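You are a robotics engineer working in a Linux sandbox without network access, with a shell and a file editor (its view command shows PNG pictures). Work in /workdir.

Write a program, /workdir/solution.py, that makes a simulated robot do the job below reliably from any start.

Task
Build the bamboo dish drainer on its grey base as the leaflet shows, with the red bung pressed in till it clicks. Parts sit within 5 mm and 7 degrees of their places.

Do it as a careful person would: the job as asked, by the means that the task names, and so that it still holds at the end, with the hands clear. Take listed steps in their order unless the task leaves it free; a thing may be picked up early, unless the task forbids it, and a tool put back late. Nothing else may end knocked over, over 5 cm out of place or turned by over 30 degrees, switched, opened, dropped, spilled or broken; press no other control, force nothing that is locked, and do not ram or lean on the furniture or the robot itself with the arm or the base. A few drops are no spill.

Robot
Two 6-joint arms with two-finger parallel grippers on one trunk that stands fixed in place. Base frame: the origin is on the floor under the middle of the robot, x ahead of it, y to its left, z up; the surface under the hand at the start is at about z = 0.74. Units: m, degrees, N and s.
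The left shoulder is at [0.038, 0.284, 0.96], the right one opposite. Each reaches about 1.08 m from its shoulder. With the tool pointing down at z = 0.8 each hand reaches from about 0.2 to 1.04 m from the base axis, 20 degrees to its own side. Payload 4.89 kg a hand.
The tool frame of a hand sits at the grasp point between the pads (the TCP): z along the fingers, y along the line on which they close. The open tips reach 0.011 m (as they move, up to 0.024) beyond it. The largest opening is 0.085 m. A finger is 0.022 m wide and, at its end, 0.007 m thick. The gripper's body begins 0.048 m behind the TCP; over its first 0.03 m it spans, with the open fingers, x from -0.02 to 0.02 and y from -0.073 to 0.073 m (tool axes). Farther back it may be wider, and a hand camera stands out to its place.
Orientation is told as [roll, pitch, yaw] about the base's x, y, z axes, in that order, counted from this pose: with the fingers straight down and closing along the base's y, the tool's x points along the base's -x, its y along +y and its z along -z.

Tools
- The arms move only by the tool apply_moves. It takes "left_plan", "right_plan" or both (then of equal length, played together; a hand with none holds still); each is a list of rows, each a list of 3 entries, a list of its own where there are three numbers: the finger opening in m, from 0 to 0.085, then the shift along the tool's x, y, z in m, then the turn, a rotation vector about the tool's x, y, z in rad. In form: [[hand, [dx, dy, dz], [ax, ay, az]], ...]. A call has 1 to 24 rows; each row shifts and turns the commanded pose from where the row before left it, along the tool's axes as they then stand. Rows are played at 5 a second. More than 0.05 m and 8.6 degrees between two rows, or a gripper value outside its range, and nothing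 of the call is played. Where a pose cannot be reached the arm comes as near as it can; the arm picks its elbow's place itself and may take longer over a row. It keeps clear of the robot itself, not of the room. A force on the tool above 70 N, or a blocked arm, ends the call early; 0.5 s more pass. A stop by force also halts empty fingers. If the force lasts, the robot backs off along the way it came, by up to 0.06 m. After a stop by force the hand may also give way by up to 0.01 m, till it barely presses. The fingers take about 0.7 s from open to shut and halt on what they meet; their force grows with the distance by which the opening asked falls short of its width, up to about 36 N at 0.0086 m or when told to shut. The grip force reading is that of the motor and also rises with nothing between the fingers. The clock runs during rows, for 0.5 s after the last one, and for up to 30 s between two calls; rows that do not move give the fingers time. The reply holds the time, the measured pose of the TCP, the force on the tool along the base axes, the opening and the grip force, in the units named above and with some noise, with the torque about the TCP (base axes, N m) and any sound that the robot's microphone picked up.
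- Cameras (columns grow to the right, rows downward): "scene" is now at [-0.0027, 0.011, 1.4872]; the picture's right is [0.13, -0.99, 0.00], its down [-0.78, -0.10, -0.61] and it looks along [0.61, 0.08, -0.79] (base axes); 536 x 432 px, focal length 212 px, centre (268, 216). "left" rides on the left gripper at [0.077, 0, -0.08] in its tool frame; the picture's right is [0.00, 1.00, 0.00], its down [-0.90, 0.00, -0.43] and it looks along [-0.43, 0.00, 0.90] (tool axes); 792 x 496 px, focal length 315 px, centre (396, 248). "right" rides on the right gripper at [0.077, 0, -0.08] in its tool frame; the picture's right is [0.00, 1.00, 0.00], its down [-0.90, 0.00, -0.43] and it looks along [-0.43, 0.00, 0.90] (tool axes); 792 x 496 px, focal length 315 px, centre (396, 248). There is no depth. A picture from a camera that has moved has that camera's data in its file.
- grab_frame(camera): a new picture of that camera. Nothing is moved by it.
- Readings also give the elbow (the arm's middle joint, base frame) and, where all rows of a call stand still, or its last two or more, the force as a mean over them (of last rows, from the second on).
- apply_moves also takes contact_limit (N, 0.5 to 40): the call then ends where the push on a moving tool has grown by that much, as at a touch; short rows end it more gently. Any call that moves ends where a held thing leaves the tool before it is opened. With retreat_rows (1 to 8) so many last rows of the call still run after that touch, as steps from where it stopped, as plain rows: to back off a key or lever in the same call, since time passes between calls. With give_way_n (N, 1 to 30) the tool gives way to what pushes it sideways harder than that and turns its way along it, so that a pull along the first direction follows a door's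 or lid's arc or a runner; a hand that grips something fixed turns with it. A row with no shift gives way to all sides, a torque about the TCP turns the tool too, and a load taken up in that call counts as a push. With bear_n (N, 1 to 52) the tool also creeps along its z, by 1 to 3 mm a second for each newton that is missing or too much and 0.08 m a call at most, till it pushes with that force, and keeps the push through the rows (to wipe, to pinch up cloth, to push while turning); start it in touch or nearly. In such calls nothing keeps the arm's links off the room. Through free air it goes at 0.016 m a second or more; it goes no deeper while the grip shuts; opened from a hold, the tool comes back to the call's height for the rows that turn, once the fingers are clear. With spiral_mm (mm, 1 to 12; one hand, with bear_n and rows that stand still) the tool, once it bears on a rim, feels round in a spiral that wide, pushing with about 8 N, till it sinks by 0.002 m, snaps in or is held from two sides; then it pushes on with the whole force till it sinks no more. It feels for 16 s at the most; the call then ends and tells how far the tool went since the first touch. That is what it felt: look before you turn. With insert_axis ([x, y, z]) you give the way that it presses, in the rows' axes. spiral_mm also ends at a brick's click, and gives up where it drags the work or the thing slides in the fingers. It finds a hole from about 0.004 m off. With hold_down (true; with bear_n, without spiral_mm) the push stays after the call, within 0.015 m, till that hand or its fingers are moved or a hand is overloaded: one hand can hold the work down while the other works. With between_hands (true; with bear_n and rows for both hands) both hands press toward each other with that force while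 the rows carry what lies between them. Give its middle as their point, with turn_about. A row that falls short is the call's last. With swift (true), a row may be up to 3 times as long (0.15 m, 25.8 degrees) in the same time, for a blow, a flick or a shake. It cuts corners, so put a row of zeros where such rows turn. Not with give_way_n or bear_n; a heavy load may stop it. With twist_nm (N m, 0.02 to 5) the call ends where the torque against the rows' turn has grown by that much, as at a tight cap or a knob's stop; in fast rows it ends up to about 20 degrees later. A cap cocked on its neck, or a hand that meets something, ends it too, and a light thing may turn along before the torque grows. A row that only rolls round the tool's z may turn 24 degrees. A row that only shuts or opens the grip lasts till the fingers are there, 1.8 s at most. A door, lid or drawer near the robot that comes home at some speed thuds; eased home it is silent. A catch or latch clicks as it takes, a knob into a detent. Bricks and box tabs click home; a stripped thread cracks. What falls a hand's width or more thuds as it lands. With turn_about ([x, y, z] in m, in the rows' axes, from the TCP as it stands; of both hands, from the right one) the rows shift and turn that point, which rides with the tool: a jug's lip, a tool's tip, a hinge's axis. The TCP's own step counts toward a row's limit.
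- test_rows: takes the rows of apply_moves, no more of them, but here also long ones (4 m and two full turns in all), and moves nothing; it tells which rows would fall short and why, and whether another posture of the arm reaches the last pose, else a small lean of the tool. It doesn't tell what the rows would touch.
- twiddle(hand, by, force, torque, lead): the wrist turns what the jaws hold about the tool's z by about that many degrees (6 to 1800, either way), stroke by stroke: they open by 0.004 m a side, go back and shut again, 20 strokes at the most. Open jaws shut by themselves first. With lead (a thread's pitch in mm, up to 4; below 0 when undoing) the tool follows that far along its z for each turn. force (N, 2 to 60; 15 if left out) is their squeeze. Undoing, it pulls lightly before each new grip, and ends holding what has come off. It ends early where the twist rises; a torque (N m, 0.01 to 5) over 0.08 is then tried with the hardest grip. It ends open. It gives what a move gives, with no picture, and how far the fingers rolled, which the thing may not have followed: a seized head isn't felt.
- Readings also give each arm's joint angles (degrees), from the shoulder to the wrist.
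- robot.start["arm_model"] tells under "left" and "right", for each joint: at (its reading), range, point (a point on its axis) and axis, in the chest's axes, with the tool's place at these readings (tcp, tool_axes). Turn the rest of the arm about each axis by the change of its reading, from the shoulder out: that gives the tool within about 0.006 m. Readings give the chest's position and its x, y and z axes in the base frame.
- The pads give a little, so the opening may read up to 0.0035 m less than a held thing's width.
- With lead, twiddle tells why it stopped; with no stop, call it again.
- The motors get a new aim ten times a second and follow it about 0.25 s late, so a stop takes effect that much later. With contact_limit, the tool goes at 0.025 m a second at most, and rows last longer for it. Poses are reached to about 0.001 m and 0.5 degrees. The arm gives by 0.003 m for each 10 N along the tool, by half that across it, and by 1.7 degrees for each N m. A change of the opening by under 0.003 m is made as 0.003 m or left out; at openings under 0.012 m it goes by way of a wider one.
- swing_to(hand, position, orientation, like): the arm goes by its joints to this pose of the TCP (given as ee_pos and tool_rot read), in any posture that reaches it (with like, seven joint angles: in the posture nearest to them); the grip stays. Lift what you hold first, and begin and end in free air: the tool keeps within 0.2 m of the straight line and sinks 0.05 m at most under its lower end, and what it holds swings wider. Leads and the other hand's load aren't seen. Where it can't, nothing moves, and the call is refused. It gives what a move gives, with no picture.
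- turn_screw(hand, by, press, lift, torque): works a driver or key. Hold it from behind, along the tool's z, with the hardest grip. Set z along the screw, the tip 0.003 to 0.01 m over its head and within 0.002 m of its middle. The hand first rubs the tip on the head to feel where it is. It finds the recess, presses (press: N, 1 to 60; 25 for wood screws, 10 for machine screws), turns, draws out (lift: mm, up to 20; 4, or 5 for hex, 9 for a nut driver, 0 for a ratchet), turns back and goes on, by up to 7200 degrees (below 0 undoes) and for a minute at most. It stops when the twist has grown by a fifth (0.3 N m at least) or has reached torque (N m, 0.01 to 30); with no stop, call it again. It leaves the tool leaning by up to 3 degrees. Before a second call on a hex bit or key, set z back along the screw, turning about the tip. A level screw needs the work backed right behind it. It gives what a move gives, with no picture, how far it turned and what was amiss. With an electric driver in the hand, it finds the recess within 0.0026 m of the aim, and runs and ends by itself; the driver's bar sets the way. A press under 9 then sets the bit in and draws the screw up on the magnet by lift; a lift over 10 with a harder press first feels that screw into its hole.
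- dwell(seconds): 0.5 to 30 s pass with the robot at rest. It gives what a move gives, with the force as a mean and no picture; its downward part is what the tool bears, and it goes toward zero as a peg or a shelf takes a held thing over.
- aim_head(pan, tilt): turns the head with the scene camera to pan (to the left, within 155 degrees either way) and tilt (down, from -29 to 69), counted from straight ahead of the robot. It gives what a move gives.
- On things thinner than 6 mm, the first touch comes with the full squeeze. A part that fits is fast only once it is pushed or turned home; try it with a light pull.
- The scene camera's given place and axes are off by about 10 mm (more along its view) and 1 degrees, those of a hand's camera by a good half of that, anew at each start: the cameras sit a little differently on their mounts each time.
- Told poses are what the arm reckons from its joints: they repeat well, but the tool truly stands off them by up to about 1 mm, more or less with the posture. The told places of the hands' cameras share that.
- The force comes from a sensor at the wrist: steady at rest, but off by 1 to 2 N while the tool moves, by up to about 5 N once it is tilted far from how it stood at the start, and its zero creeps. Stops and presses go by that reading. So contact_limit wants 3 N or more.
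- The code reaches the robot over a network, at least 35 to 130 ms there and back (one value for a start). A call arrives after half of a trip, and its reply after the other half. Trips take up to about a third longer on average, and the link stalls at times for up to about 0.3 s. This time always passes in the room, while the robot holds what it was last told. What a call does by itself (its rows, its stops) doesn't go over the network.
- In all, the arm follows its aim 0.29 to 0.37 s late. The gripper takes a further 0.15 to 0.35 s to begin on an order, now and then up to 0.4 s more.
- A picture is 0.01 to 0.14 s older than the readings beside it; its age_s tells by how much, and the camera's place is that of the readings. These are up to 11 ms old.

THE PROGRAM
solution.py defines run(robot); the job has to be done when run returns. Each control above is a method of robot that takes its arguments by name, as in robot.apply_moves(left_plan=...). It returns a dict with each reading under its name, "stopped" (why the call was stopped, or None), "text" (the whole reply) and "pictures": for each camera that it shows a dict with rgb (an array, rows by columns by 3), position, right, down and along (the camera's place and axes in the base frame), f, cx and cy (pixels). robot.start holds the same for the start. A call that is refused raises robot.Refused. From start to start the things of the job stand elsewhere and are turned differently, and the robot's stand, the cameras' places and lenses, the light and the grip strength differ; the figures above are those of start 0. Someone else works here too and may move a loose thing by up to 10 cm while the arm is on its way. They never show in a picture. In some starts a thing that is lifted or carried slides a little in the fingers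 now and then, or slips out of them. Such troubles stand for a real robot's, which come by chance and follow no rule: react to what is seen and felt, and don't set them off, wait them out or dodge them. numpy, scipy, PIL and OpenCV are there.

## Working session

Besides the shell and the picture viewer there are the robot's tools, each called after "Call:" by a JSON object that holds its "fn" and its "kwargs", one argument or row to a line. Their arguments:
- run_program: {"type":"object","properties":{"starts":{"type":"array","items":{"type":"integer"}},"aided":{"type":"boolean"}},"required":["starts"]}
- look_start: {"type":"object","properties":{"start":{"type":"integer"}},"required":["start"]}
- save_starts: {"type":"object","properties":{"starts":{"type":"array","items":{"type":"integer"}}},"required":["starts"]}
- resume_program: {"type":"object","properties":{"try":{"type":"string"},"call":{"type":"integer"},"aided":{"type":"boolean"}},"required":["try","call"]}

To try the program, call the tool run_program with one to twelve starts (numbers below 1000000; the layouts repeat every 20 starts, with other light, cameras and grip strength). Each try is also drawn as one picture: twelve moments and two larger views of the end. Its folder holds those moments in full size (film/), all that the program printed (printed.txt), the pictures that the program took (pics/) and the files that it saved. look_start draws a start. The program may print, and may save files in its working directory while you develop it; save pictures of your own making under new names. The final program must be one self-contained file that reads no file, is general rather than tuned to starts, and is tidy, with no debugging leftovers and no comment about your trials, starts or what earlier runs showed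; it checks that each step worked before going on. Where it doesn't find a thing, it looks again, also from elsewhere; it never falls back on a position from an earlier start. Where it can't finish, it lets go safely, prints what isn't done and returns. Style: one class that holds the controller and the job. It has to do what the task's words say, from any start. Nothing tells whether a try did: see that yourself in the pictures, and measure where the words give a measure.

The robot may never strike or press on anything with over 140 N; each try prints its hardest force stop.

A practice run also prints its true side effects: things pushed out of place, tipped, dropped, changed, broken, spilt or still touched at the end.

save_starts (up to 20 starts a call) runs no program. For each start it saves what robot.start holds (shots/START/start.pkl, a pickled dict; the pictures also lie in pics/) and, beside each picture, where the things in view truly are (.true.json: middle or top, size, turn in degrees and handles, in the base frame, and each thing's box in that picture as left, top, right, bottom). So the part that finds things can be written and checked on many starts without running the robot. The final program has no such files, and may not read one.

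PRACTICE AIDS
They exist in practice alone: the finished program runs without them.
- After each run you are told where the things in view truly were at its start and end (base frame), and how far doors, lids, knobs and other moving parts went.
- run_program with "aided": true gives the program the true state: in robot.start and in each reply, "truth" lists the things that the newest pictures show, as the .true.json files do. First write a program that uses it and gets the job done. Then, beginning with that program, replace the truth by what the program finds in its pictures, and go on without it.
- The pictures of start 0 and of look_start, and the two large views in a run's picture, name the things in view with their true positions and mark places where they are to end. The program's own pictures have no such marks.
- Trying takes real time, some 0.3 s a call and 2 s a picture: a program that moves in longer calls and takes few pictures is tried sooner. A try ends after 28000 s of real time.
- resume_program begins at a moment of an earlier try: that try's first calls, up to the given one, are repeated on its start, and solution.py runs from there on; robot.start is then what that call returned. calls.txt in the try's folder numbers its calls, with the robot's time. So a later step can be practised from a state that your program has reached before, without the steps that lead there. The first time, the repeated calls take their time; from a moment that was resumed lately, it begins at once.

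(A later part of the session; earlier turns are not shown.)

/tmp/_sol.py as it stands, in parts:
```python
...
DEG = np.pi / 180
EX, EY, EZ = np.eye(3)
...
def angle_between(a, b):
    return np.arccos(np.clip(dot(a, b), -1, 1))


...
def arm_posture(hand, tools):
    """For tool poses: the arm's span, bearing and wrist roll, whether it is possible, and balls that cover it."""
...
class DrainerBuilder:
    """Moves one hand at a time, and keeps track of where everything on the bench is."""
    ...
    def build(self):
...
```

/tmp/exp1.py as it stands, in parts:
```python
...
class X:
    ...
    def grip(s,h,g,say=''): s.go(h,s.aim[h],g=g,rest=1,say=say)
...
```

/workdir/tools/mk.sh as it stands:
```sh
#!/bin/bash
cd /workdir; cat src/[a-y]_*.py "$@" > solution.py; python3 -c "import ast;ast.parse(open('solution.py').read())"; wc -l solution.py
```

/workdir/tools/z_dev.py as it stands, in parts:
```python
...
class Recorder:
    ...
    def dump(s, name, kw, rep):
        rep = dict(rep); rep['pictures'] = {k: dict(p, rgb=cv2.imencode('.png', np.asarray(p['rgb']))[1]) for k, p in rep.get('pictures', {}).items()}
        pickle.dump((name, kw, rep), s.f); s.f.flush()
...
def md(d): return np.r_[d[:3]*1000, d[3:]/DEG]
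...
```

```bash
cd /workdir; cat tools/lib.py tools/rv.py tools/t_plan.py tools/z_dev.py tools/z_survey.py tools/ed.py tools/t_survey.py
```

```text
import glob,pickle,sys,time,json,os
_src=''.join(open(f).read() for f in sorted(glob.glob('/workdir/src/[a-y]_*.py')))
open('/tmp/_sol.py','w').write(_src)
exec(compile(_src,'/tmp/_sol.py','exec'))
np.set_printoptions(precision=2,suppress=True,linewidth=200)
def campose(p): return make_pose(Rotation.from_matrix(np.c_[p['right'],p['down'],p['along']]).as_matrix(),p['position'])
def toolof(st,h): return make_pose(Rotation.from_euler('xyz',st[h+'_tool_rot'],degrees=True).as_matrix()@TOOL_DOWN,st[h+'_ee_pos'])
def md(d): return np.r_[d[:3]*1000,d[3:]/DEG]
def draw(v,items,s=2,crop=True,pad=12):
    """items: (shape,pose,boxes,carrier)"""
    S=[(Sighting(sh,p,v,b,c),p) for sh,p,b,c in items]; S=[x for x in S if len(x[0].points)]
    lo,hi=np.array([0,0]),np.array(v.rgb.shape[1::-1])
    if crop and S:
        uv=np.vstack([v.project(carry_points(g.carrier@p,g.points)) for g,p in S]); lo=np.maximum(uv.min(0)-pad,0).astype(int); hi=(uv.max(0)+pad).astype(int)
    im=cv2.resize(np.clip(255*(v.rgb[lo[1]:hi[1],lo[0]:hi[0],::-1]/255)**.8,0,255).astype('u1'),None,fx=s,fy=s,interpolation=cv2.INTER_CUBIC)
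    for g,p in S:
        m,w,_,_=g.measure(p,1.5)
        for q,mi,wi in zip(v.project(carry_points(g.carrier@p,g.points)),m,w):
            c=(255,0,0) if wi<.3 else (0,255,0) if abs(mi)<.8 else (0,0,255)
            x,y=((q-lo+.5)*s-.5).round().astype(int); k=2 if s>1.5 else 1; im[max(y,0):y+k,max(x,0):x+k]=c
    return np.ascontiguousarray(im[::-1,::-1] if v.hand else im)
def tile(ims,W=1600):
    rows=[];cur=[];w=0
    for im in ims:
        im=im[:,:W]
        if w+im.shape[1]>W: rows.append(cur);cur=[];w=0
        cur.append(im);w+=im.shape[1]
    rows.append(cur); out=[]
    for r in rows:
        h=max(i.shape[0] for i in r); x=np.hstack([np.pad(i,((0,h-i.shape[0]),(0,0),(0,0))) for i in r]); out.append(np.pad(x,((0,0),(0,W-x.shape[1]),(0,0))))
    return np.vstack(out)
def label(im,t): cv2.putText(im,str(t),(2,14),0,.5,(0,255,255),2); return im
def readlog(d):
    out=[]
    with open(d+'/log.pkl','rb') as f:
        while True:
            try: out.append(pickle.load(f))
            except Exception: break
    return out
def decode(rep):
    rep=dict(rep); rep['pictures']={k:dict(p,rgb=cv2.imdecode(p['rgb'],1)) for k,p in rep.get('pictures',{}).items()}; return rep
class Done(Exception): pass
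class Replay:
    class Refused(Exception): pass
    def __init__(s,d): s.log=readlog(d); s.start=decode(s.log[0][2]); s.n=0
    def __getattr__(s,name):
        def call(**kw):
            s.n+=1
            if s.n>=len(s.log): raise Done()
            if s.log[s.n][0]!=name: raise Done('diverged %d %s %s'%(s.n,name,s.log[s.n][0]))
            return decode(s.log[s.n][2])
        return call
def show(job):
    for t in job.things: print('  ', t.shape.name, t.centre*1000, 'axis', t.pose[:3, 2], 'yaw %.1f' % (heading(t.pose)/DEG))
exec(open('/workdir/tools/lib.py').read())
def load_views(d):
    """views in order from a log, with calibrated mounts cached"""
    L=readlog(d); c=d+'/cal.pkl'
    r=Replay(d); job=DrainerBuilder(r)
    last=L[0][2]; views=[]
    for n,kw,rep in L[1:]:
        if n=='grab_frame':
            h=kw['camera']
            if h!='scene': views.append(View(decode(rep)['pictures'][h],job.mounts[h],h,toolof(last,h),last[h+'_finger_gap']))
        else: last=rep
    job.find_tray()
    if os.path.exists(c): tp,m=pickle.load(open(c,'rb'))
    else:
        it=iter([views[:3],views[3:6]])
        job.use=lambda h:setattr(job,'hand',h); job.look_around=lambda *a:next(it)
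        job.calibrate_cameras(); tp,m=job.tray.pose,job.mounts; pickle.dump((tp,m),open(c,'wb'))
    job.tray.pose=tp
    if hasattr(job,'bench'): job.bench=tp.copy()
    for h in HANDS: job.mounts[h][:]=m[h]
    return job,views
def do_survey(job,views,y):
    job.use=lambda h:setattr(job,'hand',h); job.look_around=lambda *a:views
    job.survey(carry_points(job.tray.pose,(-.04,y,0)))
RUNS=sorted(glob.glob('/workdir/runs/00[78]_start*'),key=lambda d:int(d.split('start')[1]))
exec(open('tools/rv.py').read())
SH={s.name:s for s in STOCK}
def desc(p):
    t0=p.thing.pose@p.twin@p.grip.tool; t1=p.goal@p.grip.tool
    f=lambda t:'lean %2.0f roll %4.0f span %.2f'%(angle_between(t[:3,2],-EZ)/DEG,arm_posture(p.hand,t).roll/DEG,arm_posture(p.hand,t).span)
    return '%-5s c%.1f w%.0f gc%.1f open %s | %s | %s'%(p.hand,p.cost,p.grip.width*1000,p.grip.cost,[round(o*1000) for o in p.openings],f(t0),f(t1))
for d in RUNS:
    k=int(d.split('start')[1])
    if str(k) not in sys.argv[1:]: continue
    job,views=load_views(d)
    job.things=[job.tray]+[Thing(SH[n],p) for n,p in pickle.load(open(d+'/things.pkl','rb'))[1:]]
    print('start',k)
    for n in range(30):
        if not job.open_places(): break
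        pl=job.open_places()[0]; t=time.time()
        try: p=job.plan_filling(pl)
        except Mishap as e: print(e); break
        job.hand=p.hand
        if p.cost>1.5 or not p.place or time.time()-t>2: print('  %-11s %s %s %.1fs'%(pl.name,'set  ' if p.place else 'STAGE',desc(p),time.time()-t), '' if p.place else ((p.goal[:3,3]-job.tray.centre)*1000,p.goal[:3,2]))
        g=p.goal
        if not p.place and angle_between(g[:3,2],EZ)<.6: g=make_pose(turn_between(g[:3,2],EZ)@g[:3,:3],g[:3,3])
        p.thing.pose=g; p.thing.pose=job.at_rest(p.thing)


# ---- development wrapper
import pickle, time, traceback
np.set_printoptions(precision=2, suppress=True, linewidth=200)
class Recorder:
    def __init__(s, r):
        s._r = r; s.start = r.start; s.Refused = r.Refused; s.f = open('log.pkl', 'wb'); s.n = 0; s.dump('start', {}, r.start)
    def dump(s, name, kw, rep):
        rep = dict(rep); rep['pictures'] = {k: dict(p, rgb=cv2.imencode('.png', np.asarray(p['rgb']))[1]) for k, p in rep.get('pictures', {}).items()}
        pickle.dump((name, kw, rep), s.f); s.f.flush()
    def __getattr__(s, name):
        def call(**kw):
            rep = getattr(s._r, name)(**kw); s.n += 1; s.dump(name, kw, rep); return rep
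        return call
def md(d): return np.r_[d[:3]*1000, d[3:]/DEG]
def show(job):
    for t in job.things: print('  ', t.shape.name, t.centre*1000, 'axis', t.pose[:3, 2], 'yaw %.1f' % (heading(t.pose)/DEG))
def run(robot):
    r = Recorder(robot); job = DrainerBuilder(r)
    try:
        job.find_tray(); job.calibrate_cameras(); print(job.tray.centre*1000, r.n)
        for y in (.38, -.37): job.survey(carry_points(job.tray.pose, (-.04, y, 0)))
        print({s.name: job.missing(s) for s in STOCK if job.missing(s)}, job.readings['time_s'])
    except Exception: traceback.print_exc()
A,B,C,D,E,F,G=['/workdir/src/'+x for x in ('a_core.py','b_things.py','c_hand.py','d_sight.py','e_job.py','f_plan.py','g_work.py')]
def sub(f,a,b,n=1):
    s=open(f).read(); assert s.count(a)>=1,(f,a); assert n==0 or s.count(a)==1,('many',a); open(f,'w').write(s.replace(a,b))
def between(f,a,b,new):
    s=open(f).read(); i=s.index(a); j=s.index(b,i) if b else len(s); open(f,'w').write(s[:i]+new+s[j:])
exec(open('tools/rv.py').read())
def truth(k):
    out=[]
    T=json.load(open(glob.glob(f'shots/{k}/pics/*scene.true.json')[0]))
    return T if isinstance(T,list) else T.get('things',T)
for d in RUNS[int(sys.argv[1])::2]:
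    job,views=load_views(d); k=int(d.split('start')[1])
    if len(views)<12: continue
    DBG.clear()
    t=time.time(); do_survey(job,views[6:9],.38); do_survey(job,views[9:12],-.37)
    E=[]; DBG[:]=[x for x in DBG if x[0]!="review"]
    for T in truth(k):
        c=[np.array(x.centre-T['centre'])*1000 for x in job.things if x.shape.name in T['name'].split()[-1]]
        E.append(min(c,key=np.linalg.norm) if c else np.ones(3)*99)
    E=np.array(E)
    print(k,round(time.time()-t),{s.name: job.missing(s) for s in STOCK if job.missing(s)},'maxerr',abs(E).max(0),{n:round(float(min(s for m,s,*c in DBG if m==n)),2) for n,*_ in DBG})
    for n,s,c,p,h in DBG:
        if s<.8 and n not in ("mat","rack"): print("    ",n,round(s,2),c,(p[:3,3]-job.tray.centre)*1000,p[:3,2],h)
    pickle.dump([(t.shape.name,t.pose) for t in job.things],open(d+'/things.pkl','wb'))
    ims=[]
    for v in views[6:12]:
        near=[t for t in job.things if t.shape is not TRAY and (t.centre[1]>job.tray.centre[1])==(v.hand=='left')]
        ims.append(draw(v,[(t.shape,t.pose,job.looks([v],t)[0][1],np.eye(4)) for t in near],2))
    cv2.imwrite('v/sv%s.png'%k,tile(ims,1900))
```

```bash
cd /workdir; cat > tools/z_full.py <<'EOF'
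def fmt(x):
    if isinstance(x, np.ndarray) and x.shape == (6,): return str(md(x))
    if isinstance(x, np.ndarray) and x.shape == (3,): return str(x*1000)
    if isinstance(x, np.ndarray) and x.shape == (4, 4): return str(x[:3, 3]*1000) + str(x[:3, 2])
    if isinstance(x, float): return '%.2f' % x
    if isinstance(x, SimpleNamespace) and hasattr(x, 'grip'):
        t0 = x.thing.pose @ x.twin @ x.grip.tool; t1 = x.goal @ x.grip.tool
        f = lambda t: 'lean %2.0f roll %4.0f' % (angle_between(t[:3, 2], -EZ)/DEG, arm_posture(x.hand, t).roll/DEG)
        return '%s %s %s c%.1f w%.0f open %s at %s | %s | %s' % (x.place.name if x.place else 'STAGE ' + x.thing.shape.name, x.hand, '', x.cost, x.grip.width*1000, [round((o or 0)*1000) for o in x.openings], x.thing.centre*1000, f(t0), f(t1))
    return str(x)
class Log(list):
    def append(s, x):
        s.f.write('%4d %6.1f %s\n' % (s.r.n, s.job.readings['time_s'], ' '.join(map(fmt, x)))); s.f.flush()
def run(robot):
    global DBG
    r = Recorder(robot); job = DrainerBuilder(r)
    DBG = Log(); DBG.f = open('dbg.txt', 'w'); DBG.r = r; DBG.job = job
    try: job.build()
    except Exception: traceback.print_exc()
    print('calls', r.n, 't', job.readings['time_s'])
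    pickle.dump(([(t.shape.name, t.pose) for t in job.things], job.mounts, job.bench), open('state.pkl', 'wb'))
EOF
tools/mk.sh tools/z_dev.py tools/z_full.py
```

```text
1445 solution.py
```

Call:
{"fn": "run_program", "kwargs": {
  "starts": [2,19,4]
}}

```text
start 2: the program ran to its end; ended at 1073 s after 668 calls; force stops 0; side effects: none; picture: runs/009_start2/film.png
truly, at the start (base frame, m): notched drainer foot middle [0.53, 0.417, 0.76], turned -90.0 degrees; drilled drainer rail middle [0.55, 0.521, 0.761], turned 0.0 degrees; notched drainer foot middle [0.53, 0.365, 0.76], turned -90.0 degrees; drilled drainer rail middle [0.55, 0.469, 0.761], turned 0.0 degrees; plate peg middle [0.636, -0.207, 0.799], turned -91.0 degrees; plate peg middle [0.636, -0.257, 0.799], turned -91.0 degrees; plate peg middle [0.589, -0.157, 0.799], turned -91.0 degrees; plate peg middle [0.588, -0.207, 0.799], turned -91.0 degrees; plate peg middle [0.588, -0.257, 0.799], turned -91.0 degrees; tall glass post middle [0.637, -0.157, 0.823], turned -91.0 degrees; plate peg middle [0.587, -0.307, 0.799], turned -91.0 degrees; plate peg middle [0.541, -0.156, 0.799], turned -91.0 degrees; plate peg middle [0.54, -0.206, 0.799], turned -91.0 degrees; plate peg middle [0.54, -0.256, 0.799], turned -91.0 degrees; plate peg middle [0.539, -0.306, 0.799], turned -91.0 degrees; tall glass post middle [0.635, -0.307, 0.823], turned -91.0 degrees
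truly, at the end (base frame, m): notched drainer foot middle [0.581, 0.037, 0.758], turned -90.0 degrees; drilled drainer rail middle [0.539, 0.142, 0.763], turned -90.0 degrees; notched drainer foot middle [0.581, 0.247, 0.758], turned -90.0 degrees; drilled drainer rail middle [0.623, 0.142, 0.763], turned -90.0 degrees; plate peg middle [0.636, -0.207, 0.799], turned -91.0 degrees; plate peg middle [0.636, -0.257, 0.799], turned -91.0 degrees; plate peg middle [0.589, -0.157, 0.799], turned -91.0 degrees; plate peg middle [0.588, -0.207, 0.799], turned -91.0 degrees; plate peg middle [0.588, -0.257, 0.799], turned -91.0 degrees; tall glass post middle [0.637, -0.157, 0.823], turned -91.0 degrees; plate peg middle [0.587, -0.307, 0.799], turned -91.0 degrees; plate peg middle [0.541, -0.156, 0.799], turned -91.0 degrees; plate peg middle [0.54, -0.206, 0.799], turned -91.0 degrees; plate peg middle [0.54, -0.256, 0.799], turned -91.0 degrees; plate peg middle [0.725, 0.191, 0.746], turned -51.0 degrees; tall glass post middle [0.635, -0.307, 0.823], turned -91.0 degrees
Trouble: the bung doesn't go in
Trouble: the bung doesn't go in
Trouble: a rail is out of its place
Trouble: the foot is no longer where it was
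Trouble: the peg has left the fingers
Trouble: the foot is no longer where it was
Trouble: stopped in row 1 (right hand): the force on the tool changed by as much as was asked; the commanded pose now lies on the row's line, as far along as the tool got
Trouble: stopped in row 1 (right hand): the force on the tool changed by as much as was asked; the commanded pose now lies on the row's line, as far along as the tool got
Trouble: there is no way to grip a bung
Not done: ['bung', 'foot 1', 'foot 2', 'far rail', 'near rail', 'far peg 1', 'far peg 2', 'far peg 3', 'far peg 4', 'far peg 5', 'near peg 1', 'near peg 2', 'near peg 3', 'near peg 4', 'near peg 5', 'far post', 'near post', 'cup']
calls 668 t 1072.6

start 19: the program ran to its end; ended at 1465 s after 1073 calls; force stops 0; side effects: none; picture: runs/009_start19/film.png
truly, at the start (base frame, m): notched drainer foot middle [0.53, 0.417, 0.76], turned -90.0 degrees; drilled drainer rail middle [0.555, 0.55, 0.761], turned 159.0 degrees; notched drainer foot middle [0.54, 0.354, 0.76], turned 77.0 degrees; drilled drainer rail middle [0.55, 0.469, 0.761], turned 0.0 degrees; plate peg middle [0.633, -0.181, 0.799], turned -87.0 degrees; plate peg middle [0.635, -0.23, 0.799], turned -87.0 degrees; plate peg middle [0.583, -0.133, 0.799], turned -87.0 degrees; plate peg middle [0.585, -0.183, 0.799], turned -87.0 degrees; plate peg middle [0.587, -0.233, 0.799], turned -87.0 degrees; tall glass post middle [0.63, -0.131, 0.823], turned -87.0 degrees; plate peg middle [0.59, -0.283, 0.799], turned -87.0 degrees; plate peg middle [0.535, -0.135, 0.799], turned -87.0 degrees; plate peg middle [0.537, -0.185, 0.799], turned -87.0 degrees; plate peg middle [0.539, -0.235, 0.799], turned -87.0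 degrees; plate peg middle [0.542, -0.285, 0.799], turned -87.0 degrees; tall glass post middle [0.638, -0.28, 0.823], turned -87.0 degrees
truly, at the end (base frame, m): notched drainer foot middle [0.53, 0.417, 0.76], turned -90.0 degrees; drilled drainer rail middle [0.555, 0.55, 0.761], turned 159.0 degrees; notched drainer foot middle [0.54, 0.354, 0.76], turned 77.0 degrees; drilled drainer rail middle [0.55, 0.469, 0.761], turned 0.0 degrees; plate peg middle [0.633, -0.181, 0.799], turned -87.0 degrees; plate peg middle [0.635, -0.23, 0.799], turned -87.0 degrees; plate peg middle [0.583, -0.133, 0.799], turned -87.0 degrees; plate peg middle [0.585, -0.183, 0.799], turned -87.0 degrees; plate peg middle [0.587, -0.233, 0.799], turned -87.0 degrees; tall glass post middle [0.63, -0.131, 0.823], turned -87.0 degrees; plate peg middle [0.59, -0.283, 0.799], turned -87.0 degrees; plate peg middle [0.535, -0.135, 0.799], turned -87.0 degrees; plate peg middle [0.537, -0.185, 0.799], turned -87.0 degrees; plate peg middle [0.539, -0.235, 0.799], turned -87.0 degrees; plate peg middle [0.542, -0.285, 0.799], turned -87.0 degrees; tall glass post middle [0.638, -0.28, 0.823], turned -87.0 degrees
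Trouble: the bung doesn't go in
Trouble: the bung doesn't go in
Trouble: the bung doesn't go in
Trouble: the bung doesn't go in
Trouble: the bung doesn't go in
Not done: ['bung', 'foot 1', 'foot 2', 'far rail', 'near rail', 'far peg 1', 'far peg 2', 'far peg 3', 'far peg 4', 'far peg 5', 'near peg 1', 'near peg 2', 'near peg 3', 'near peg 4', 'near peg 5', 'far post', 'near post', 'cup']
calls 1073 t 1465.4

start 4: the program ran to its end; ended at 1136 s after 769 calls; force stops 0; side effects: none; picture: runs/009_start4/film.png
truly, at the start (base frame, m): notched drainer foot middle [0.53, 0.317, 0.76], turned -90.0 degrees; drilled drainer rail middle [0.55, 0.421, 0.761], turned 0.0 degrees; notched drainer foot middle [0.53, 0.265, 0.76], turned -90.0 degrees; drilled drainer rail middle [0.55, 0.369, 0.761], turned 0.0 degrees; plate peg middle [0.659, -0.293, 0.799], turned -89.0 degrees; plate peg middle [0.66, -0.343, 0.799], turned -89.0 degrees; plate peg middle [0.61, -0.244, 0.799], turned -89.0 degrees; plate peg middle [0.611, -0.294, 0.799], turned -89.0 degrees; plate peg middle [0.612, -0.344, 0.799], turned -89.0 degrees; tall glass post middle [0.658, -0.243, 0.823], turned -89.0 degrees; plate peg middle [0.612, -0.394, 0.799], turned -89.0 degrees; plate peg middle [0.562, -0.245, 0.799], turned -89.0 degrees; plate peg middle [0.563, -0.295, 0.799], turned -89.0 degrees; plate peg middle [0.564, -0.345, 0.799], turned -89.0 degrees; plate peg middle [0.564, -0.395, 0.799], turned -89.0 degrees; tall glass post middle [0.66, -0.393, 0.823], turned -89.0 degrees
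truly, at the end (base frame, m): notched drainer foot middle [0.443, 0.003, 0.752], turned 180.0 degrees; drilled drainer rail middle [0.55, 0.421, 0.761], turned 0.0 degrees; notched drainer foot middle [0.581, 0.149, 0.758], turned -91.0 degrees; drilled drainer rail middle [0.55, 0.369, 0.761], turned 0.0 degrees; plate peg middle [0.659, -0.293, 0.799], turned -89.0 degrees; plate peg middle [0.66, -0.343, 0.799], turned -89.0 degrees; plate peg middle [0.61, -0.244, 0.799], turned -89.0 degrees; plate peg middle [0.611, -0.294, 0.799], turned -89.0 degrees; plate peg middle [0.612, -0.344, 0.799], turned -89.0 degrees; tall glass post middle [0.658, -0.243, 0.823], turned -89.0 degrees; plate peg middle [0.612, -0.394, 0.799], turned -89.0 degrees; plate peg middle [0.562, -0.245, 0.799], turned -89.0 degrees; plate peg middle [0.563, -0.295, 0.799], turned -89.0 degrees; plate peg middle [0.564, -0.345, 0.799], turned -89.0 degrees; plate peg middle [0.564, -0.395, 0.799], turned -89.0 degrees; tall glass post middle [0.66, -0.393, 0.823], turned -89.0 degrees
Trouble: the arm falls short of its aim
Trouble: the arm falls short of its aim
Trouble: the bung doesn't go in
Trouble: the foot is no longer where it was
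Trouble: the arm falls short of its aim
Not done: ['foot 2', 'far rail', 'near rail', 'far peg 1', 'far peg 2', 'far peg 3', 'far peg 4', 'far peg 5', 'near peg 1', 'near peg 2', 'near peg 3', 'near peg 4', 'near peg 5', 'far post', 'near post', 'cup']
calls 769 t 1136.4
```

```bash
cd /workdir; grep -v "^ *[0-9]* *[0-9.]* \(peg\|post\|rail\|foot\|mat\|rack\|cup\) " runs/009_start2/dbg.txt | head -90 | cut -c1-210
```

```text
  27   73.2 review base 0.91 2474 [ 0.68  0.45  0.    0.    0.   -0.05]
  27   73.2 bung 0.89 368 [ 696.49 -141.35  748.2 ][ 0.01 -0.01  1.  ] right
  27   73.2 plan bung right  c1.2 w13 open [27, 27] at [ 696.49 -141.35  747.53] | lean  0 roll  -31 | lean  0 roll  -13
  29   85.1 review bung 0.81 156 [ 0.3   0.04  0.2   0.52 -0.32  0.  ]
  30   86.5 line [ 0.53 -0.57  0.02]
  31   87.6 line [ 0.63 -0.57  0.02]
  32   88.7 line [0.33 0.43 0.52]
  37   97.2 grip bung 0.61 66 [ 0.26  0.03 -0.15  0.    0.39 -0.  ]
  37   97.2 review base 0.64 390 [-0.99 -0.75  0.    0.    0.    0.17]
  39   98.9 grip bung 0.68 70 [ 0.07  0.02 -0.1   0.    0.33 -0.  ]
  39   98.9 review base 0.73 346 [-0.14  0.2   0.   -0.   -0.   -0.01]
  40  100.4 line [-0.62 -0.09 -0.9 ]
  41  101.5 line [0.38 0.21 0.1 ]
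  42  102.6 line [0.38 0.21 0.1 ]
  44  105.1 press [-0.08 -0.41  8.7 ] [-1.5, -1.2, 1.2] stopped in row 4 (right hand): the force on the tool changed by as much as was asked; the commanded pose now lies on the row's line, as far along as the t
  45  106.2 press [-0.08 -0.41  8.7 ] [-0.9, -0.5, 0.6] stopped in row 3 (right hand): the force on the tool changed by as much as was asked; the commanded pose now lies on the row's line, as far along as the t
  47  108.4 line [-0.12 -0.39 -0.1 ]
  48  109.5 line [-0.12 -0.49 -0.1 ]
  49  110.5 line [-0.12 -0.49 -0.1 ]
  51  113.3 press [ 1.12 -0.11  8.2 ] [-0.5, -0.1, 0.4] stopped in row 5 (right hand): the force on the tool changed by as much as was asked; the commanded pose now lies on the row's line, as far along as the t
  52  114.5 press [ 0.92 -0.11  8.4 ] [-0.4, 0.2, -0.4] stopped in row 3 (right hand): the force on the tool changed by as much as was asked; the commanded pose now lies on the row's line, as far along as the t
  54  116.6 line [-0.12  0.11  0.2 ]
  55  118.3 press [ 0.62 -1.01  8.1 ] [0.3, 0.3, 0.4] stopped in row 6 (right hand): the force on the tool changed by as much as was asked; the commanded pose now lies on the row's line, as far along as the too
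  56  119.7 press [ 0.42 -0.51  8.1 ] [-0.6, 0.7, 0.3] stopped in row 4 (right hand): the force on the tool changed by as much as was asked; the commanded pose now lies on the row's line, as far along as the to
  58  121.9 line [-0.22  0.41  0.3 ]
  59  123.0 line [-0.22  0.41  0.4 ]
  60  124.0 line [ 1.08 -0.49 -0.9 ]
  62  127.6 press [0.12 0.09 6.6 ] [-0.2, 0.4, 1.5] stopped in row 10 (right hand): the force on the tool changed by as much as was asked; the commanded pose now lies on the row's line, as far along as the tool
  63  129.6 press [-0.08  0.09  6.3 ] [-0.1, 0.2, 1.8] stopped in row 7 (right hand): the force on the tool changed by as much as was asked; the commanded pose now lies on the row's line, as far along as the to
  65  131.7 line [ 0.78 -0.29  0.1 ]
  66  132.8 line [-0.42  0.71  0.2 ]
  67  133.9 line [-0.22 -0.09  0.3 ]
  69  137.3 press [0.62 0.19 6.6 ] [0.4, -0.8, 2.3] stopped in row 9 (right hand): the force on the tool changed by as much as was asked; the commanded pose now lies on the row's line, as far along as the tool 
  70  139.0 press [0.62 0.19 6.5 ] [0.7, -0.7, 2.0] stopped in row 5 (right hand): the force on the tool changed by as much as was asked; the commanded pose now lies on the row's line, as far along as the tool 
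  72  141.2 line [ 1.01 -1.22  0.4 ]
  73  142.3 line [-0.39  0.58  0.8 ]
  74  143.4 line [ 0.91 -0.42 -0.4 ]
  76  146.6 press [ 0.42 -0.41  7.7 ] [-1.0, 2.5, 0.9] stopped in row 8 (right hand): the force on the tool changed by as much as was asked; the commanded pose now lies on the row's line, as far along as the to
  77  148.3 press [ 0.52 -0.41  6.9 ] [-1.4, 0.8, 0.8] stopped in row 6 (right hand): the force on the tool changed by as much as was asked; the commanded pose now lies on the row's line, as far along as the to
  79  150.5 line [-0.95  1.08  0.3 ]
  80  151.6 line [0.25 0.28 0.5 ]
  81  152.7 line [ 0.15  0.48 -0.6 ]
  83  156.1 press [ 0.12 -0.21  6.3 ] [0.4, 0.6, 1.5] stopped in row 9 (right hand): the force on the tool changed by as much as was asked; the commanded pose now lies on the row's line, as far along as the too
  84  158.1 press [ 0.02 -0.31  5.9 ] [-0.1, 1.1, 1.3] stopped in row 7 (right hand): the force on the tool changed by as much as was asked; the commanded pose now lies on the row's line, as far along as the to
  86  160.3 line [0.75 0.34 0.3 ]
  87  161.4 line [-0.05  0.24  0.2 ]
  88  162.5 line [-0.05  0.14  0.1 ]
  89  164.9 press [0.42 0.39 6.7 ] [1.2, -1.9, 1.7] stopped in row 9 (right hand): the force on the tool changed by as much as was asked; the commanded pose now lies on the row's line, as far along as the tool 
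  90  166.6 press [0.22 0.49 6.5 ] [1.9, -2.5, 1.3] stopped in row 5 (right hand): the force on the tool changed by as much as was asked; the commanded pose now lies on the row's line, as far along as the tool 
  92  168.8 line [ 1.41 -1.16  0.6 ]
  93  169.9 line [0.41 0.04 0.5 ]
  94  171.0 line [ 0.31 -0.16 -0.4 ]
  96  173.7 press [2.02 0.69 8.3 ] [-0.6, 0.2, 0.8] stopped in row 5 (right hand): the force on the tool changed by as much as was asked; the commanded pose now lies on the row's line, as far along as the tool 
  97  174.8 press [1.92 0.69 8.  ] [-0.5, 0.2, 0.4] stopped in row 3 (right hand): the force on the tool changed by as much as was asked; the commanded pose now lies on the row's line, as far along as the tool 
 100  177.3 grip bung 0.64 70 [ 0.44  0.06 -0.69  0.01  0.67 -0.  ]
 100  177.3 review base 0.63 396 [ 0.08 -0.05  0.   -0.   -0.    0.03]
 102  179.0 grip bung 0.68 70 [ 0.5  -0.02 -0.64 -0.02  1.4   0.  ]
 102  179.0 review base 0.70 343 [ 0.   -0.18  0.   -0.   -0.    0.01]
 103  180.5 line [ 0.32 -0.   -0.43]
 104  181.6 line [ 0.32 -0.    0.97]
 105  182.7 line [-0.58 -0.1  -0.33]
 107  186.2 press [-0.12  0.4   7.03] [0.6, 1.0, 1.9] stopped in row 9 (right hand): the force on the tool changed by as much as was asked; the commanded pose now lies on the row's line, as far along as the too
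 108  187.9 press [-0.12  0.4   7.03] [0.0, 0.7, 2.3] stopped in row 6 (right hand): the force on the tool changed by as much as was asked; the commanded pose now lies on the row's line, as far along as the too
 110  190.1 line [-0.28  0.7  -0.03]
 111  191.2 line [ 0.02 -0.3   0.37]
 112  192.2 line [-0.08 -0.3   0.27]
 114  194.8 press [0.88 0.2  8.53] [-2.9, -0.7, 6.5] stopped in row 4 (right hand): the force on the tool changed by as much as was asked; the commanded pose now lies on the row's line, as far along as the tool
 115  195.6 press [0.68 0.1  8.53] [-0.1, 0.1, 0.7] stopped in row 1 (right hand): the force on the tool changed by as much as was asked; the commanded pose now lies on the row's line, as far along as the tool 
 117  197.7 line [ 0.22 -0.1  -0.53]
 118  198.8 line [ 0.32 -0.    0.67]
 119  199.9 line [-0.88  0.8  -0.43]
 121  203.4 press [-0.12  0.1   6.83] [-0.4, 0.8, 2.0] stopped in row 9 (right hand): the force on the tool changed by as much as was asked; the commanded pose now lies on the row's line, as far along as the to
 122  205.1 press [-0.12  0.1   6.63] [-0.9, 0.6, 1.9] stopped in row 5 (right hand): the force on the tool changed by as much as was asked; the commanded pose now lies on the row's line, as far along as the to
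 124  207.3 line [0.12 1.   0.87]
 125  208.4 line [ 0.32 -0.1   0.07]
 126  209.5 line [-0.88 -0.3  -0.03]
 128  213.3 press [-0.22  0.2   6.53] [1.0, 0.2, 1.4] stopped in row 10 (right hand): the force on the tool changed by as much as was asked; the commanded pose now lies on the row's line, as far along as the to
 129  215.0 press [-0.22  0.2   6.43] [0.8, -0.1, 2.3] stopped in row 6 (right hand): the force on the tool changed by as much as was asked; the commanded pose now lies on the row's line, as far along as the to
 131  217.2 line [0.42 0.7  0.77]
 132  218.3 line [ 0.42 -0.2  -0.33]
 133  219.4 line [ 0.42 -0.2  -0.23]
 135  222.0 press [-0.02  0.2   8.33] [-2.2, -1.3, 1.3] stopped in row 5 (right hand): the force on the tool changed by as much as was asked; the commanded pose now lies on the row's line, as far along as the t
 136  223.8 press [-0.12  0.    6.93] [-1.6, -1.3, 1.3] stopped in row 6 (right hand): the force on the tool changed by as much as was asked; the commanded pose now lies on the row's line, as far along as the t
 138  226.0 line [-0.65 -1.43  0.07]
 139  227.1 line [-0.25  0.77 -0.43]
 140  228.2 line [-0.05 -0.13 -0.13]
 141  229.9 press [ 0.48 -0.4   8.53] [-0.3, 1.1, -0.4] stopped in row 5 (right hand): the force on the tool changed by as much as was asked; the commanded pose now lies on the row's line, as far along as the t
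 142  231.0 press [ 0.88 -1.    8.63] [0.5, 0.2, 0.0] stopped in row 3 (right hand): the force on the tool changed by as much as was asked; the commanded pose now lies on the row's line, as far along as the too
 144  233.4 line [-0.41 -0.33  0.17]
 145  234.4 line [-0.41 -0.33  0.27]
```

View /workdir/runs/009_start2/film.png

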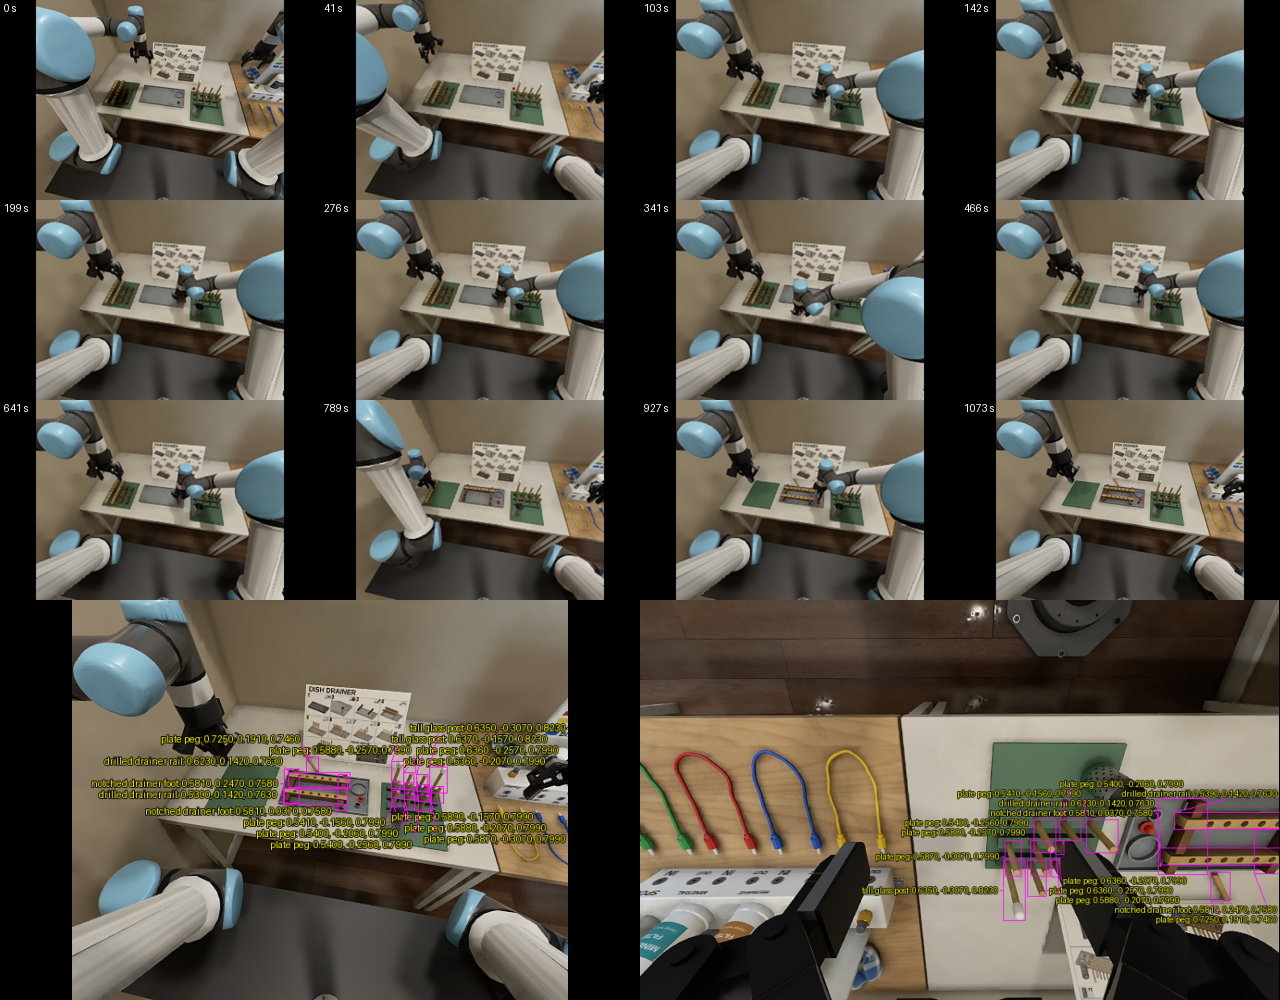

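```bash
cd /workdir; cat > tools/dbg.sh <<'EOF'
#!/bin/bash
# usage: dbg.sh run from to
awk -v a=${2:-0} -v b=${3:-99999} '$1>=a && $1<=b' /workdir/runs/$1/dbg.txt | sed -e 's/stopped in row \([0-9]*\).*changed by.*/STOP\1/' -e 's/  */ /g' -e 's/\[ /[/g' | cut -c1-170
EOF
chmod +x tools/dbg.sh; tools/dbg.sh 009_start2 500 700 | grep -v " line " | head -150
```

```text
 502 709.0 press [0.42 -0.6 4.67] [1.1, -0.8, 1.4] STOP12
 503 710.5 press [0.42 -0.6 4.67] [0.7, -0.7, 1.1] STOP4
 509 719.5 press [-1.38 -0. 2.97] [0.7, 0.0, 0.5] STOP13
 510 721.2 press [-0.88 0.4 0.27] [0.8, -0.2, 4.2] None
 513 724.6 review base 0.67 227 [-0.3 0.12 0. -0. -0. 0.35]
 513 724.6 review foot 0.94 250 [0.03 -0. -0.14 -0.07 0.08 -0.33]
 513 724.6 plan foot 2 left c0.0 w18 open [32, 32] at [529.69 417.05 759.53] | lean 0 roll -16 | lean 0 roll 24
 515 727.7 review foot 1.00 250 [0.47 0.32 0.12 0.01 0.11 0.04]
 521 737.8 grip foot 0.96 187 [-0.18 0.03 0.48 0.01 0.1 -0.07]
 521 737.8 review base 0.84 348 [-0.07 0.05 -0. -0. 0. 0.12]
 523 739.4 grip foot 0.94 187 [0.05 0.01 -0.06 0.01 0.01 0.01]
 523 739.4 review base 0.84 321 [0.31 -0.19 -0. -0. -0. -0.06]
 528 747.6 press [-0.04 -0.28 -0.24] [0.0, 0.3, 5.1] None
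 531 751.1 review base 0.79 351 [-0.21 0.29 -0. -0. 0. 0.03]
 531 751.1 review foot 0.99 250 [0. -0.33 -0.19 -0.06 0.02 0.05]
 531 751.1 plan far rail left c0.1 w20 open [34, 34] at [549.95 469.39 760.53] | lean 0 roll -22 | lean 0 roll -76
 533 758.9 review rail 1.00 388 [0.32 0.13 0.1 -0.01 0.21 -0.02]
 539 769.8 grip rail 0.99 258 [-0.37 -0. 0.52 -0.01 -0.31 0.11]
 539 769.8 review base 0.68 282 [-0.49 0.64 0. 0. 0. -0.1 ]
 539 769.8 review foot 0.80 54 [0.77 -1.03 -0.05 0.01 -0.2 -0.01]
 539 769.8 review foot 0.75 4 [-0. -0.28 0.29 0.01 -0.11 -0.05]
 541 771.5 grip rail 0.98 256 [0.07 0.02 -0.09 0. 0.05 0.03]
 541 771.5 review base 0.64 256 [-0.08 -0.05 0. 0. 0. -0.08]
 541 771.5 review foot 0.72 37 [-0.1 0.3 0.1 -0.01 0.04 0.09]
 541 771.5 review foot 1.00 7 [0. 0.3 0.22 0.01 -0.1 0.05]
 546 779.7 press [0.88 -0.3 -0.2 ] [0.4, 0.4, 3.5] None
 549 783.1 review base 0.70 290 [-0.01 -0.93 0. 0. 0. 0.23]
 549 783.1 review rail 1.00 383 [0.98 0.62 -0.07 0.21 -0.08 0.09]
 549 783.1 plan near rail left c0.1 w20 open [34, 34] at [549.99 520.9 760.53] | lean 0 roll -27 | lean 0 roll -74
 551 787.9 review rail 1.00 390 [0.04 0.4 0.05 -0.02 0.29 -0.02]
 560 801.9 grip rail 1.00 253 [-0.86 -0.03 0.75 -0.01 -0.22 0.18]
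 560 801.9 review base 0.64 268 [0.49 0.48 0. 0. -0. -0.13]
 560 801.9 review foot 0.97 40 [-0.21 0.54 -0.01 -0. -0.03 0.05]
 560 801.9 review foot 1.00 14 [-0.06 0.29 0.22 0.01 -0.12 -0.12]
 560 801.9 review rail 1.00 313 [-0.33 -0.34 -0.12 -0.1 0.01 0.12]
 562 803.6 grip rail 1.00 253 [0.06 0.02 -0.08 0. 0.05 0.01]
 562 803.6 review base 0.66 259 [-0.15 0.67 0. 0. -0. 0. ]
 562 803.6 review foot 0.81 26 [-0.12 -0.52 0.15 0.01 -0.06 -0.27]
 562 803.6 review foot 1.00 8 [-0. -0.03 0.23 0.02 -0.1 0.08]
 562 803.6 review rail 1.00 285 [-0. -0.87 -0.06 0.02 -0.05 -0.01]
 567 810.9 press [0.07 -0.35 8.21] [1.3, -1.0, -0.3] STOP9
 568 813.8 press [-0.03 -0.85 -0.29] [0.7, -0.8, 3.5] None
 571 816.7 review base 0.65 285 [-0.11 -0.33 0. 0. 0. 0.06]
 571 816.7 review rail 0.99 388 [-0.01 -0.02 -0.51 0.22 -0.08 -0.09]
 571 816.7 plan far peg 1 right c1.5 w12 open [26, 26] at [539.26 -306.01 797.83] | lean 15 roll 7 | lean 14 roll -10
 574 824.3 review peg 0.87 97 [-0.02 -0.19 0.07 0.1 -0.29 -0. ]
 580 836.4 grip peg 0.82 85 [-0.28 0.16 -0.17 -0.12 -0.88 0.03]
 580 836.4 review base 0.98 270 [0.07 -0.98 -0. -0. 0. 0.05]
 580 836.4 review foot 1.00 87 [0. -0.02 -0.36 -0.04 0.01 -0.03]
 580 836.4 review rail 0.97 376 [0.44 1.31 -0.87 -0.1 -0.27 -0.06]
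 582 838.2 grip peg 0.84 85 [0.16 -0.02 -0.24 -0.02 -0.25 0.01]
 582 838.2 review base 0.92 274 [0.31 -0.5 -0. -0. 0. -0.04]
 582 838.2 review foot 0.98 89 [-0. -0.92 -0.63 -0.07 -0.02 0.06]
 582 838.2 review rail 0.42 362 [-0.1 0. 0.03 -0.15 -0. 0.34]
 589 851.6 review base 0.58 1655 [2.33 2.31 0. -0. -0. -0.36]
 589 851.6 review foot 0.30 447 [3.13 2.4 -1.42 0.08 0.09 -0.68]
 589 851.6 review foot 0.66 514 [0.91 1.55 -3.03 0.02 -0.07 0.13]
 589 851.6 review rail 0.51 1046 [-7.92 -2.71 -3.92 -2.26 1.58 0.46]
 589 851.6 rail 0.98 1009 [623.12 143.19 762.28][0. -0. 1.] right
 589 851.6 foot 0.94 399 [581.49 248.41 757.48][0.01 -0.01 1. ] right
 589 851.6 plan foot 1 left c1.9 w18 open [32, 32] at [581.49 248.41 757.53] | lean 0 roll 4 | lean 0 roll 3
 592 868.8 review base 0.97 38 [4.89 -0.02 0. -0. -0. 0.23]
 592 868.8 review rail 0.34 223 [-16.46 11.03 -1.09 0.99 -0.74 -1.68]
 592 868.8 review rail 0.44 235 [-4.76 7.56 -1.84 3.58 -0.97 3.26]
 592 868.8 review foot 0.22 152 [1.81 1.2 0.25 -0.02 -0.16 0.06]
 599 882.6 review base 0.13 1706 [-1.45 1.67 -0. 0. 0. 0.44]
 599 882.6 review mat 0.91 603 [1.42 0.31 -0. -0. 0. -0.06]
 599 882.6 rail 0.82 945 [623.57 111.24 761.94][-0. 0. 1.] left
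 599 882.6 rail 0.78 1130 [538.19 112.58 763.04][0.04 -0. 1. ] left
 599 882.6 foot 0.76 459 [580.71 248.78 756.44][0. -0.01 -1. ] left
 599 882.6 plan foot 1 left c1.0 w18 open [32, 32] at [588.88 33.49 761.61] | lean 0 roll 40 | lean 0 roll 2
 601 896.2 review base 0.40 245 [2.25 21.05 -0. 0. 0. 0.53]
 601 896.2 review foot 0.49 151 [-0.47 2.55 0.02 0.1 -0.01 0.13]
 601 896.2 review rail 0.90 319 [-0.03 -0.23 -0.21 -0.21 0.02 -0.15]
 612 918.8 review base 0.39 1716 [17.92 20.61 0. -0. 0. 0.35]
 612 918.8 review rack 0.94 813 [-0.57 -0.1 -0. 0. -0. 0.02]
 612 918.8 review bung 0.11 388 [-0.77 -0.98 -0.11 0.42 -0.06 -0. ]
 612 918.8 review foot 0.25 538 [-0.02 -2.46 -0.18 -1.1 -0. 0.02]
 612 918.8 review rail 0.82 1381 [-0.18 0.3 -0.43 0.17 -0.03 0.13]
 612 918.8 review rail 0.78 1115 [0.59 -0.36 -0.39 0.01 -0. 0.03]
 612 918.8 foot 0.99 437 [580.49 38.34 757.19][0. 0.02 1. ] right
 612 918.8 peg 1.00 95 [724.7 190.51 744.36][0.78 0.63 -0. ] right
 612 918.8 bung 0.86 304 [530. -24.74 754.37][-0.03 -0.01 1. ] right
 612 918.8 plan bung right c6.1 w13 open [18, 27] at [530. -24.74 754.03] | lean 0 roll 46 | lean 0 roll -35
 614 927.4 review base 0.42 363 [5.36 15.87 0. 0. -0. 0.26]
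 614 927.4 review rail 0.62 97 [-0.05 -0.28 0.34 -0.01 0.01 -0.05]
 614 927.4 review bung 0.70 98 [-0.02 0.19 0.17 0.07 -0.07 -0. ]
 621 938.3 grip bung 0.56 73 [-0.03 0.03 0.23 0.01 0.33 -0. ]
 621 938.3 review base 0.23 57 [1.37 0.14 0. -0. -0. 0.58]
 621 938.3 review rail 0.72 310 [0.34 -2.11 -0.21 0.04 0.07 0.32]
 623 940.5 grip bung 0.53 73 [-0.14 0.06 0.21 0.02 0.41 -0. ]
 623 940.5 review base 0.41 40 [-0.47 -0.25 -0. 0. 0. -0.14]
 623 940.5 review rail 0.66 253 [0.23 -0.07 0.01 -0.01 0.02 0.03]
 628 948.6 press [-0.05 0.09 -1.14] [-0.7, -0.3, 0.5] None
 629 951.5 press [0.55 0.59 -7.64] [-1.2, -0.8, 8.8] None
 633 955.3 review base 0.38 104 [0.17 0.33 0. -0. 0. 0.18]
 633 955.3 review rail 0.69 279 [-0.1 -0.04 0.14 -0.05 -0.01 -0.03]
 633 955.3 review bung 0.72 121 [-0.28 0.07 -2.83 1.33 1.99 0.05]
 633 955.3 plan foot 1 right c4.2 w18 open [32, 32] at [580.49 38.34 757.53] | lean 20 roll -33 | lean 0 roll -56
 635 958.3 review base 0.55 249 [-1.95 17.64 -0. 0. 0. 0.48]
 635 958.3 review rail 0.11 147 [0.12 0.07 0.03 0.1 0.03 0.02]
 635 958.3 review rail 0.42 180 [-7.48 -8.1 -1.88 -2.29 -1.4 -4.46]
 635 958.3 review foot 0.19 239 [0.04 0.09 -0.29 0.14 0.08 -0.05]
 642 970.2 review base 0.21 939 [-0.57 -0.35 -0. 0.01 0. 0.05]
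 642 970.2 review rack 0.97 787 [0.21 0.06 -0. 0. -0. 0.05]
 642 970.2 review peg 0.94 31 [3.14 -7.2 0.13 4.71 -1.78 -0.75]
 642 970.2 review bung 0.22 394 [-0.91 0.71 0.05 -0.74 0.13 0.01]
 642 970.2 rail 1.00 1292 [623.75 142.4 761.39][-0.01 -0. 1. ] right
 642 970.2 rail 0.99 1031 [538.9 142.17 761.73][0.01 -0. 1. ] right
 642 970.2 foot 0.91 440 [581.8 36.64 756.86][0.01 0.01 1. ] right
 642 970.2 bung 0.99 108 [557.48 -37.04 753.57][-0.05 -0.01 1. ] right
 642 970.2 plan STAGE bung right c19.3 w26 open [40, 40] at [557.48 -37.04 753.57] | lean 33 roll 146 | lean 27 roll 34
 644 992.5 review base 0.12 404 [-1.4 -0.51 -0. -0.01 -0. 0.04]
 644 992.5 review bung 1.00 13 [-0.39 -0.4 -0. 0.01 -0.01 0. ]
 654 1014.2 review base 0.18 983 [0.49 -0.22 0. -0.01 -0. 0.14]
 654 1014.2 review rack 0.97 1042 [0.03 0.18 0. 0. -0. -0. ]
 654 1014.2 review peg 0.99 275 [-0.47 0.27 -0.1 0.23 0.26 -0. ]
 654 1014.2 review post 0.98 310 [-0.35 0.21 0.19 0.08 0.45 0. ]
 654 1014.2 review peg 1.00 286 [-0.44 0.14 -0.1 0.19 0.32 -0. ]
 654 1014.2 review cup 0.79 643 [-0.25 -0.16 -0.21 0.05 0. 0. ]
 654 1014.2 review rail 1.00 1133 [-0.49 -0.43 -0. -0.04 0.03 -0.08]
 654 1014.2 review rail 1.00 1220 [0.01 -0.27 0.04 0.03 0.04 -0. ]
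 654 1014.2 review foot 0.99 352 [-0.75 -0.01 0.13 -0. 0.09 0.01]
 654 1014.2 review bung 0.98 46 [0.08 -0.26 0.01 -0.02 -0.04 -0. ]
 654 1014.2 plan STAGE bung right c19.4 w26 open [40, 40] at [557.56 -37.29 753.58] | lean 33 roll 146 | lean 27 roll -12
 656 1031.8 review base 0.13 404 [-1.22 -0.46 -0. -0.01 -0. 0.03]
 656 1031.8 review bung 1.00 13 [-0.43 0.16 0. -0. -0.01 -0. ]
 666 1053.9 review base 0.15 994 [0.6 -0.61 0. 0. 0. -0.15]
 666 1053.9 review rack 0.91 1037 [0.02 -0.05 0. 0. -0. 0.05]
 666 1053.9 review peg 0.99 281 [-0.17 -0.01 0.23 -0.03 0.03 0. ]
 666 1053.9 review post 0.98 308 [-0.2 -0.03 0.05 -0.02 -0.03 0. ]
 666 1053.9 review peg 0.99 292 [-0.11 0.03 0.26 -0.03 0.02 0. ]
 666 1053.9 review cup 0.81 632 [-0.03 0.05 0.3 0.15 -0.14 -0. ]
 666 1053.9 review rail 1.00 1123 [-0.08 -0.16 0.12 0.02 0. 0. ]
 666 1053.9 review rail 1.00 1224 [-0.02 -0.19 0.08 -0.06 0.01 -0.03]
 666 1053.9 review foot 0.99 354 [-0.08 -0.19 0.09 -0. 0.04 -0.04]
 666 1053.9 review bung 0.98 42 [0.3 -0.41 0.01 -0.01 -0.02 -0. ]
```

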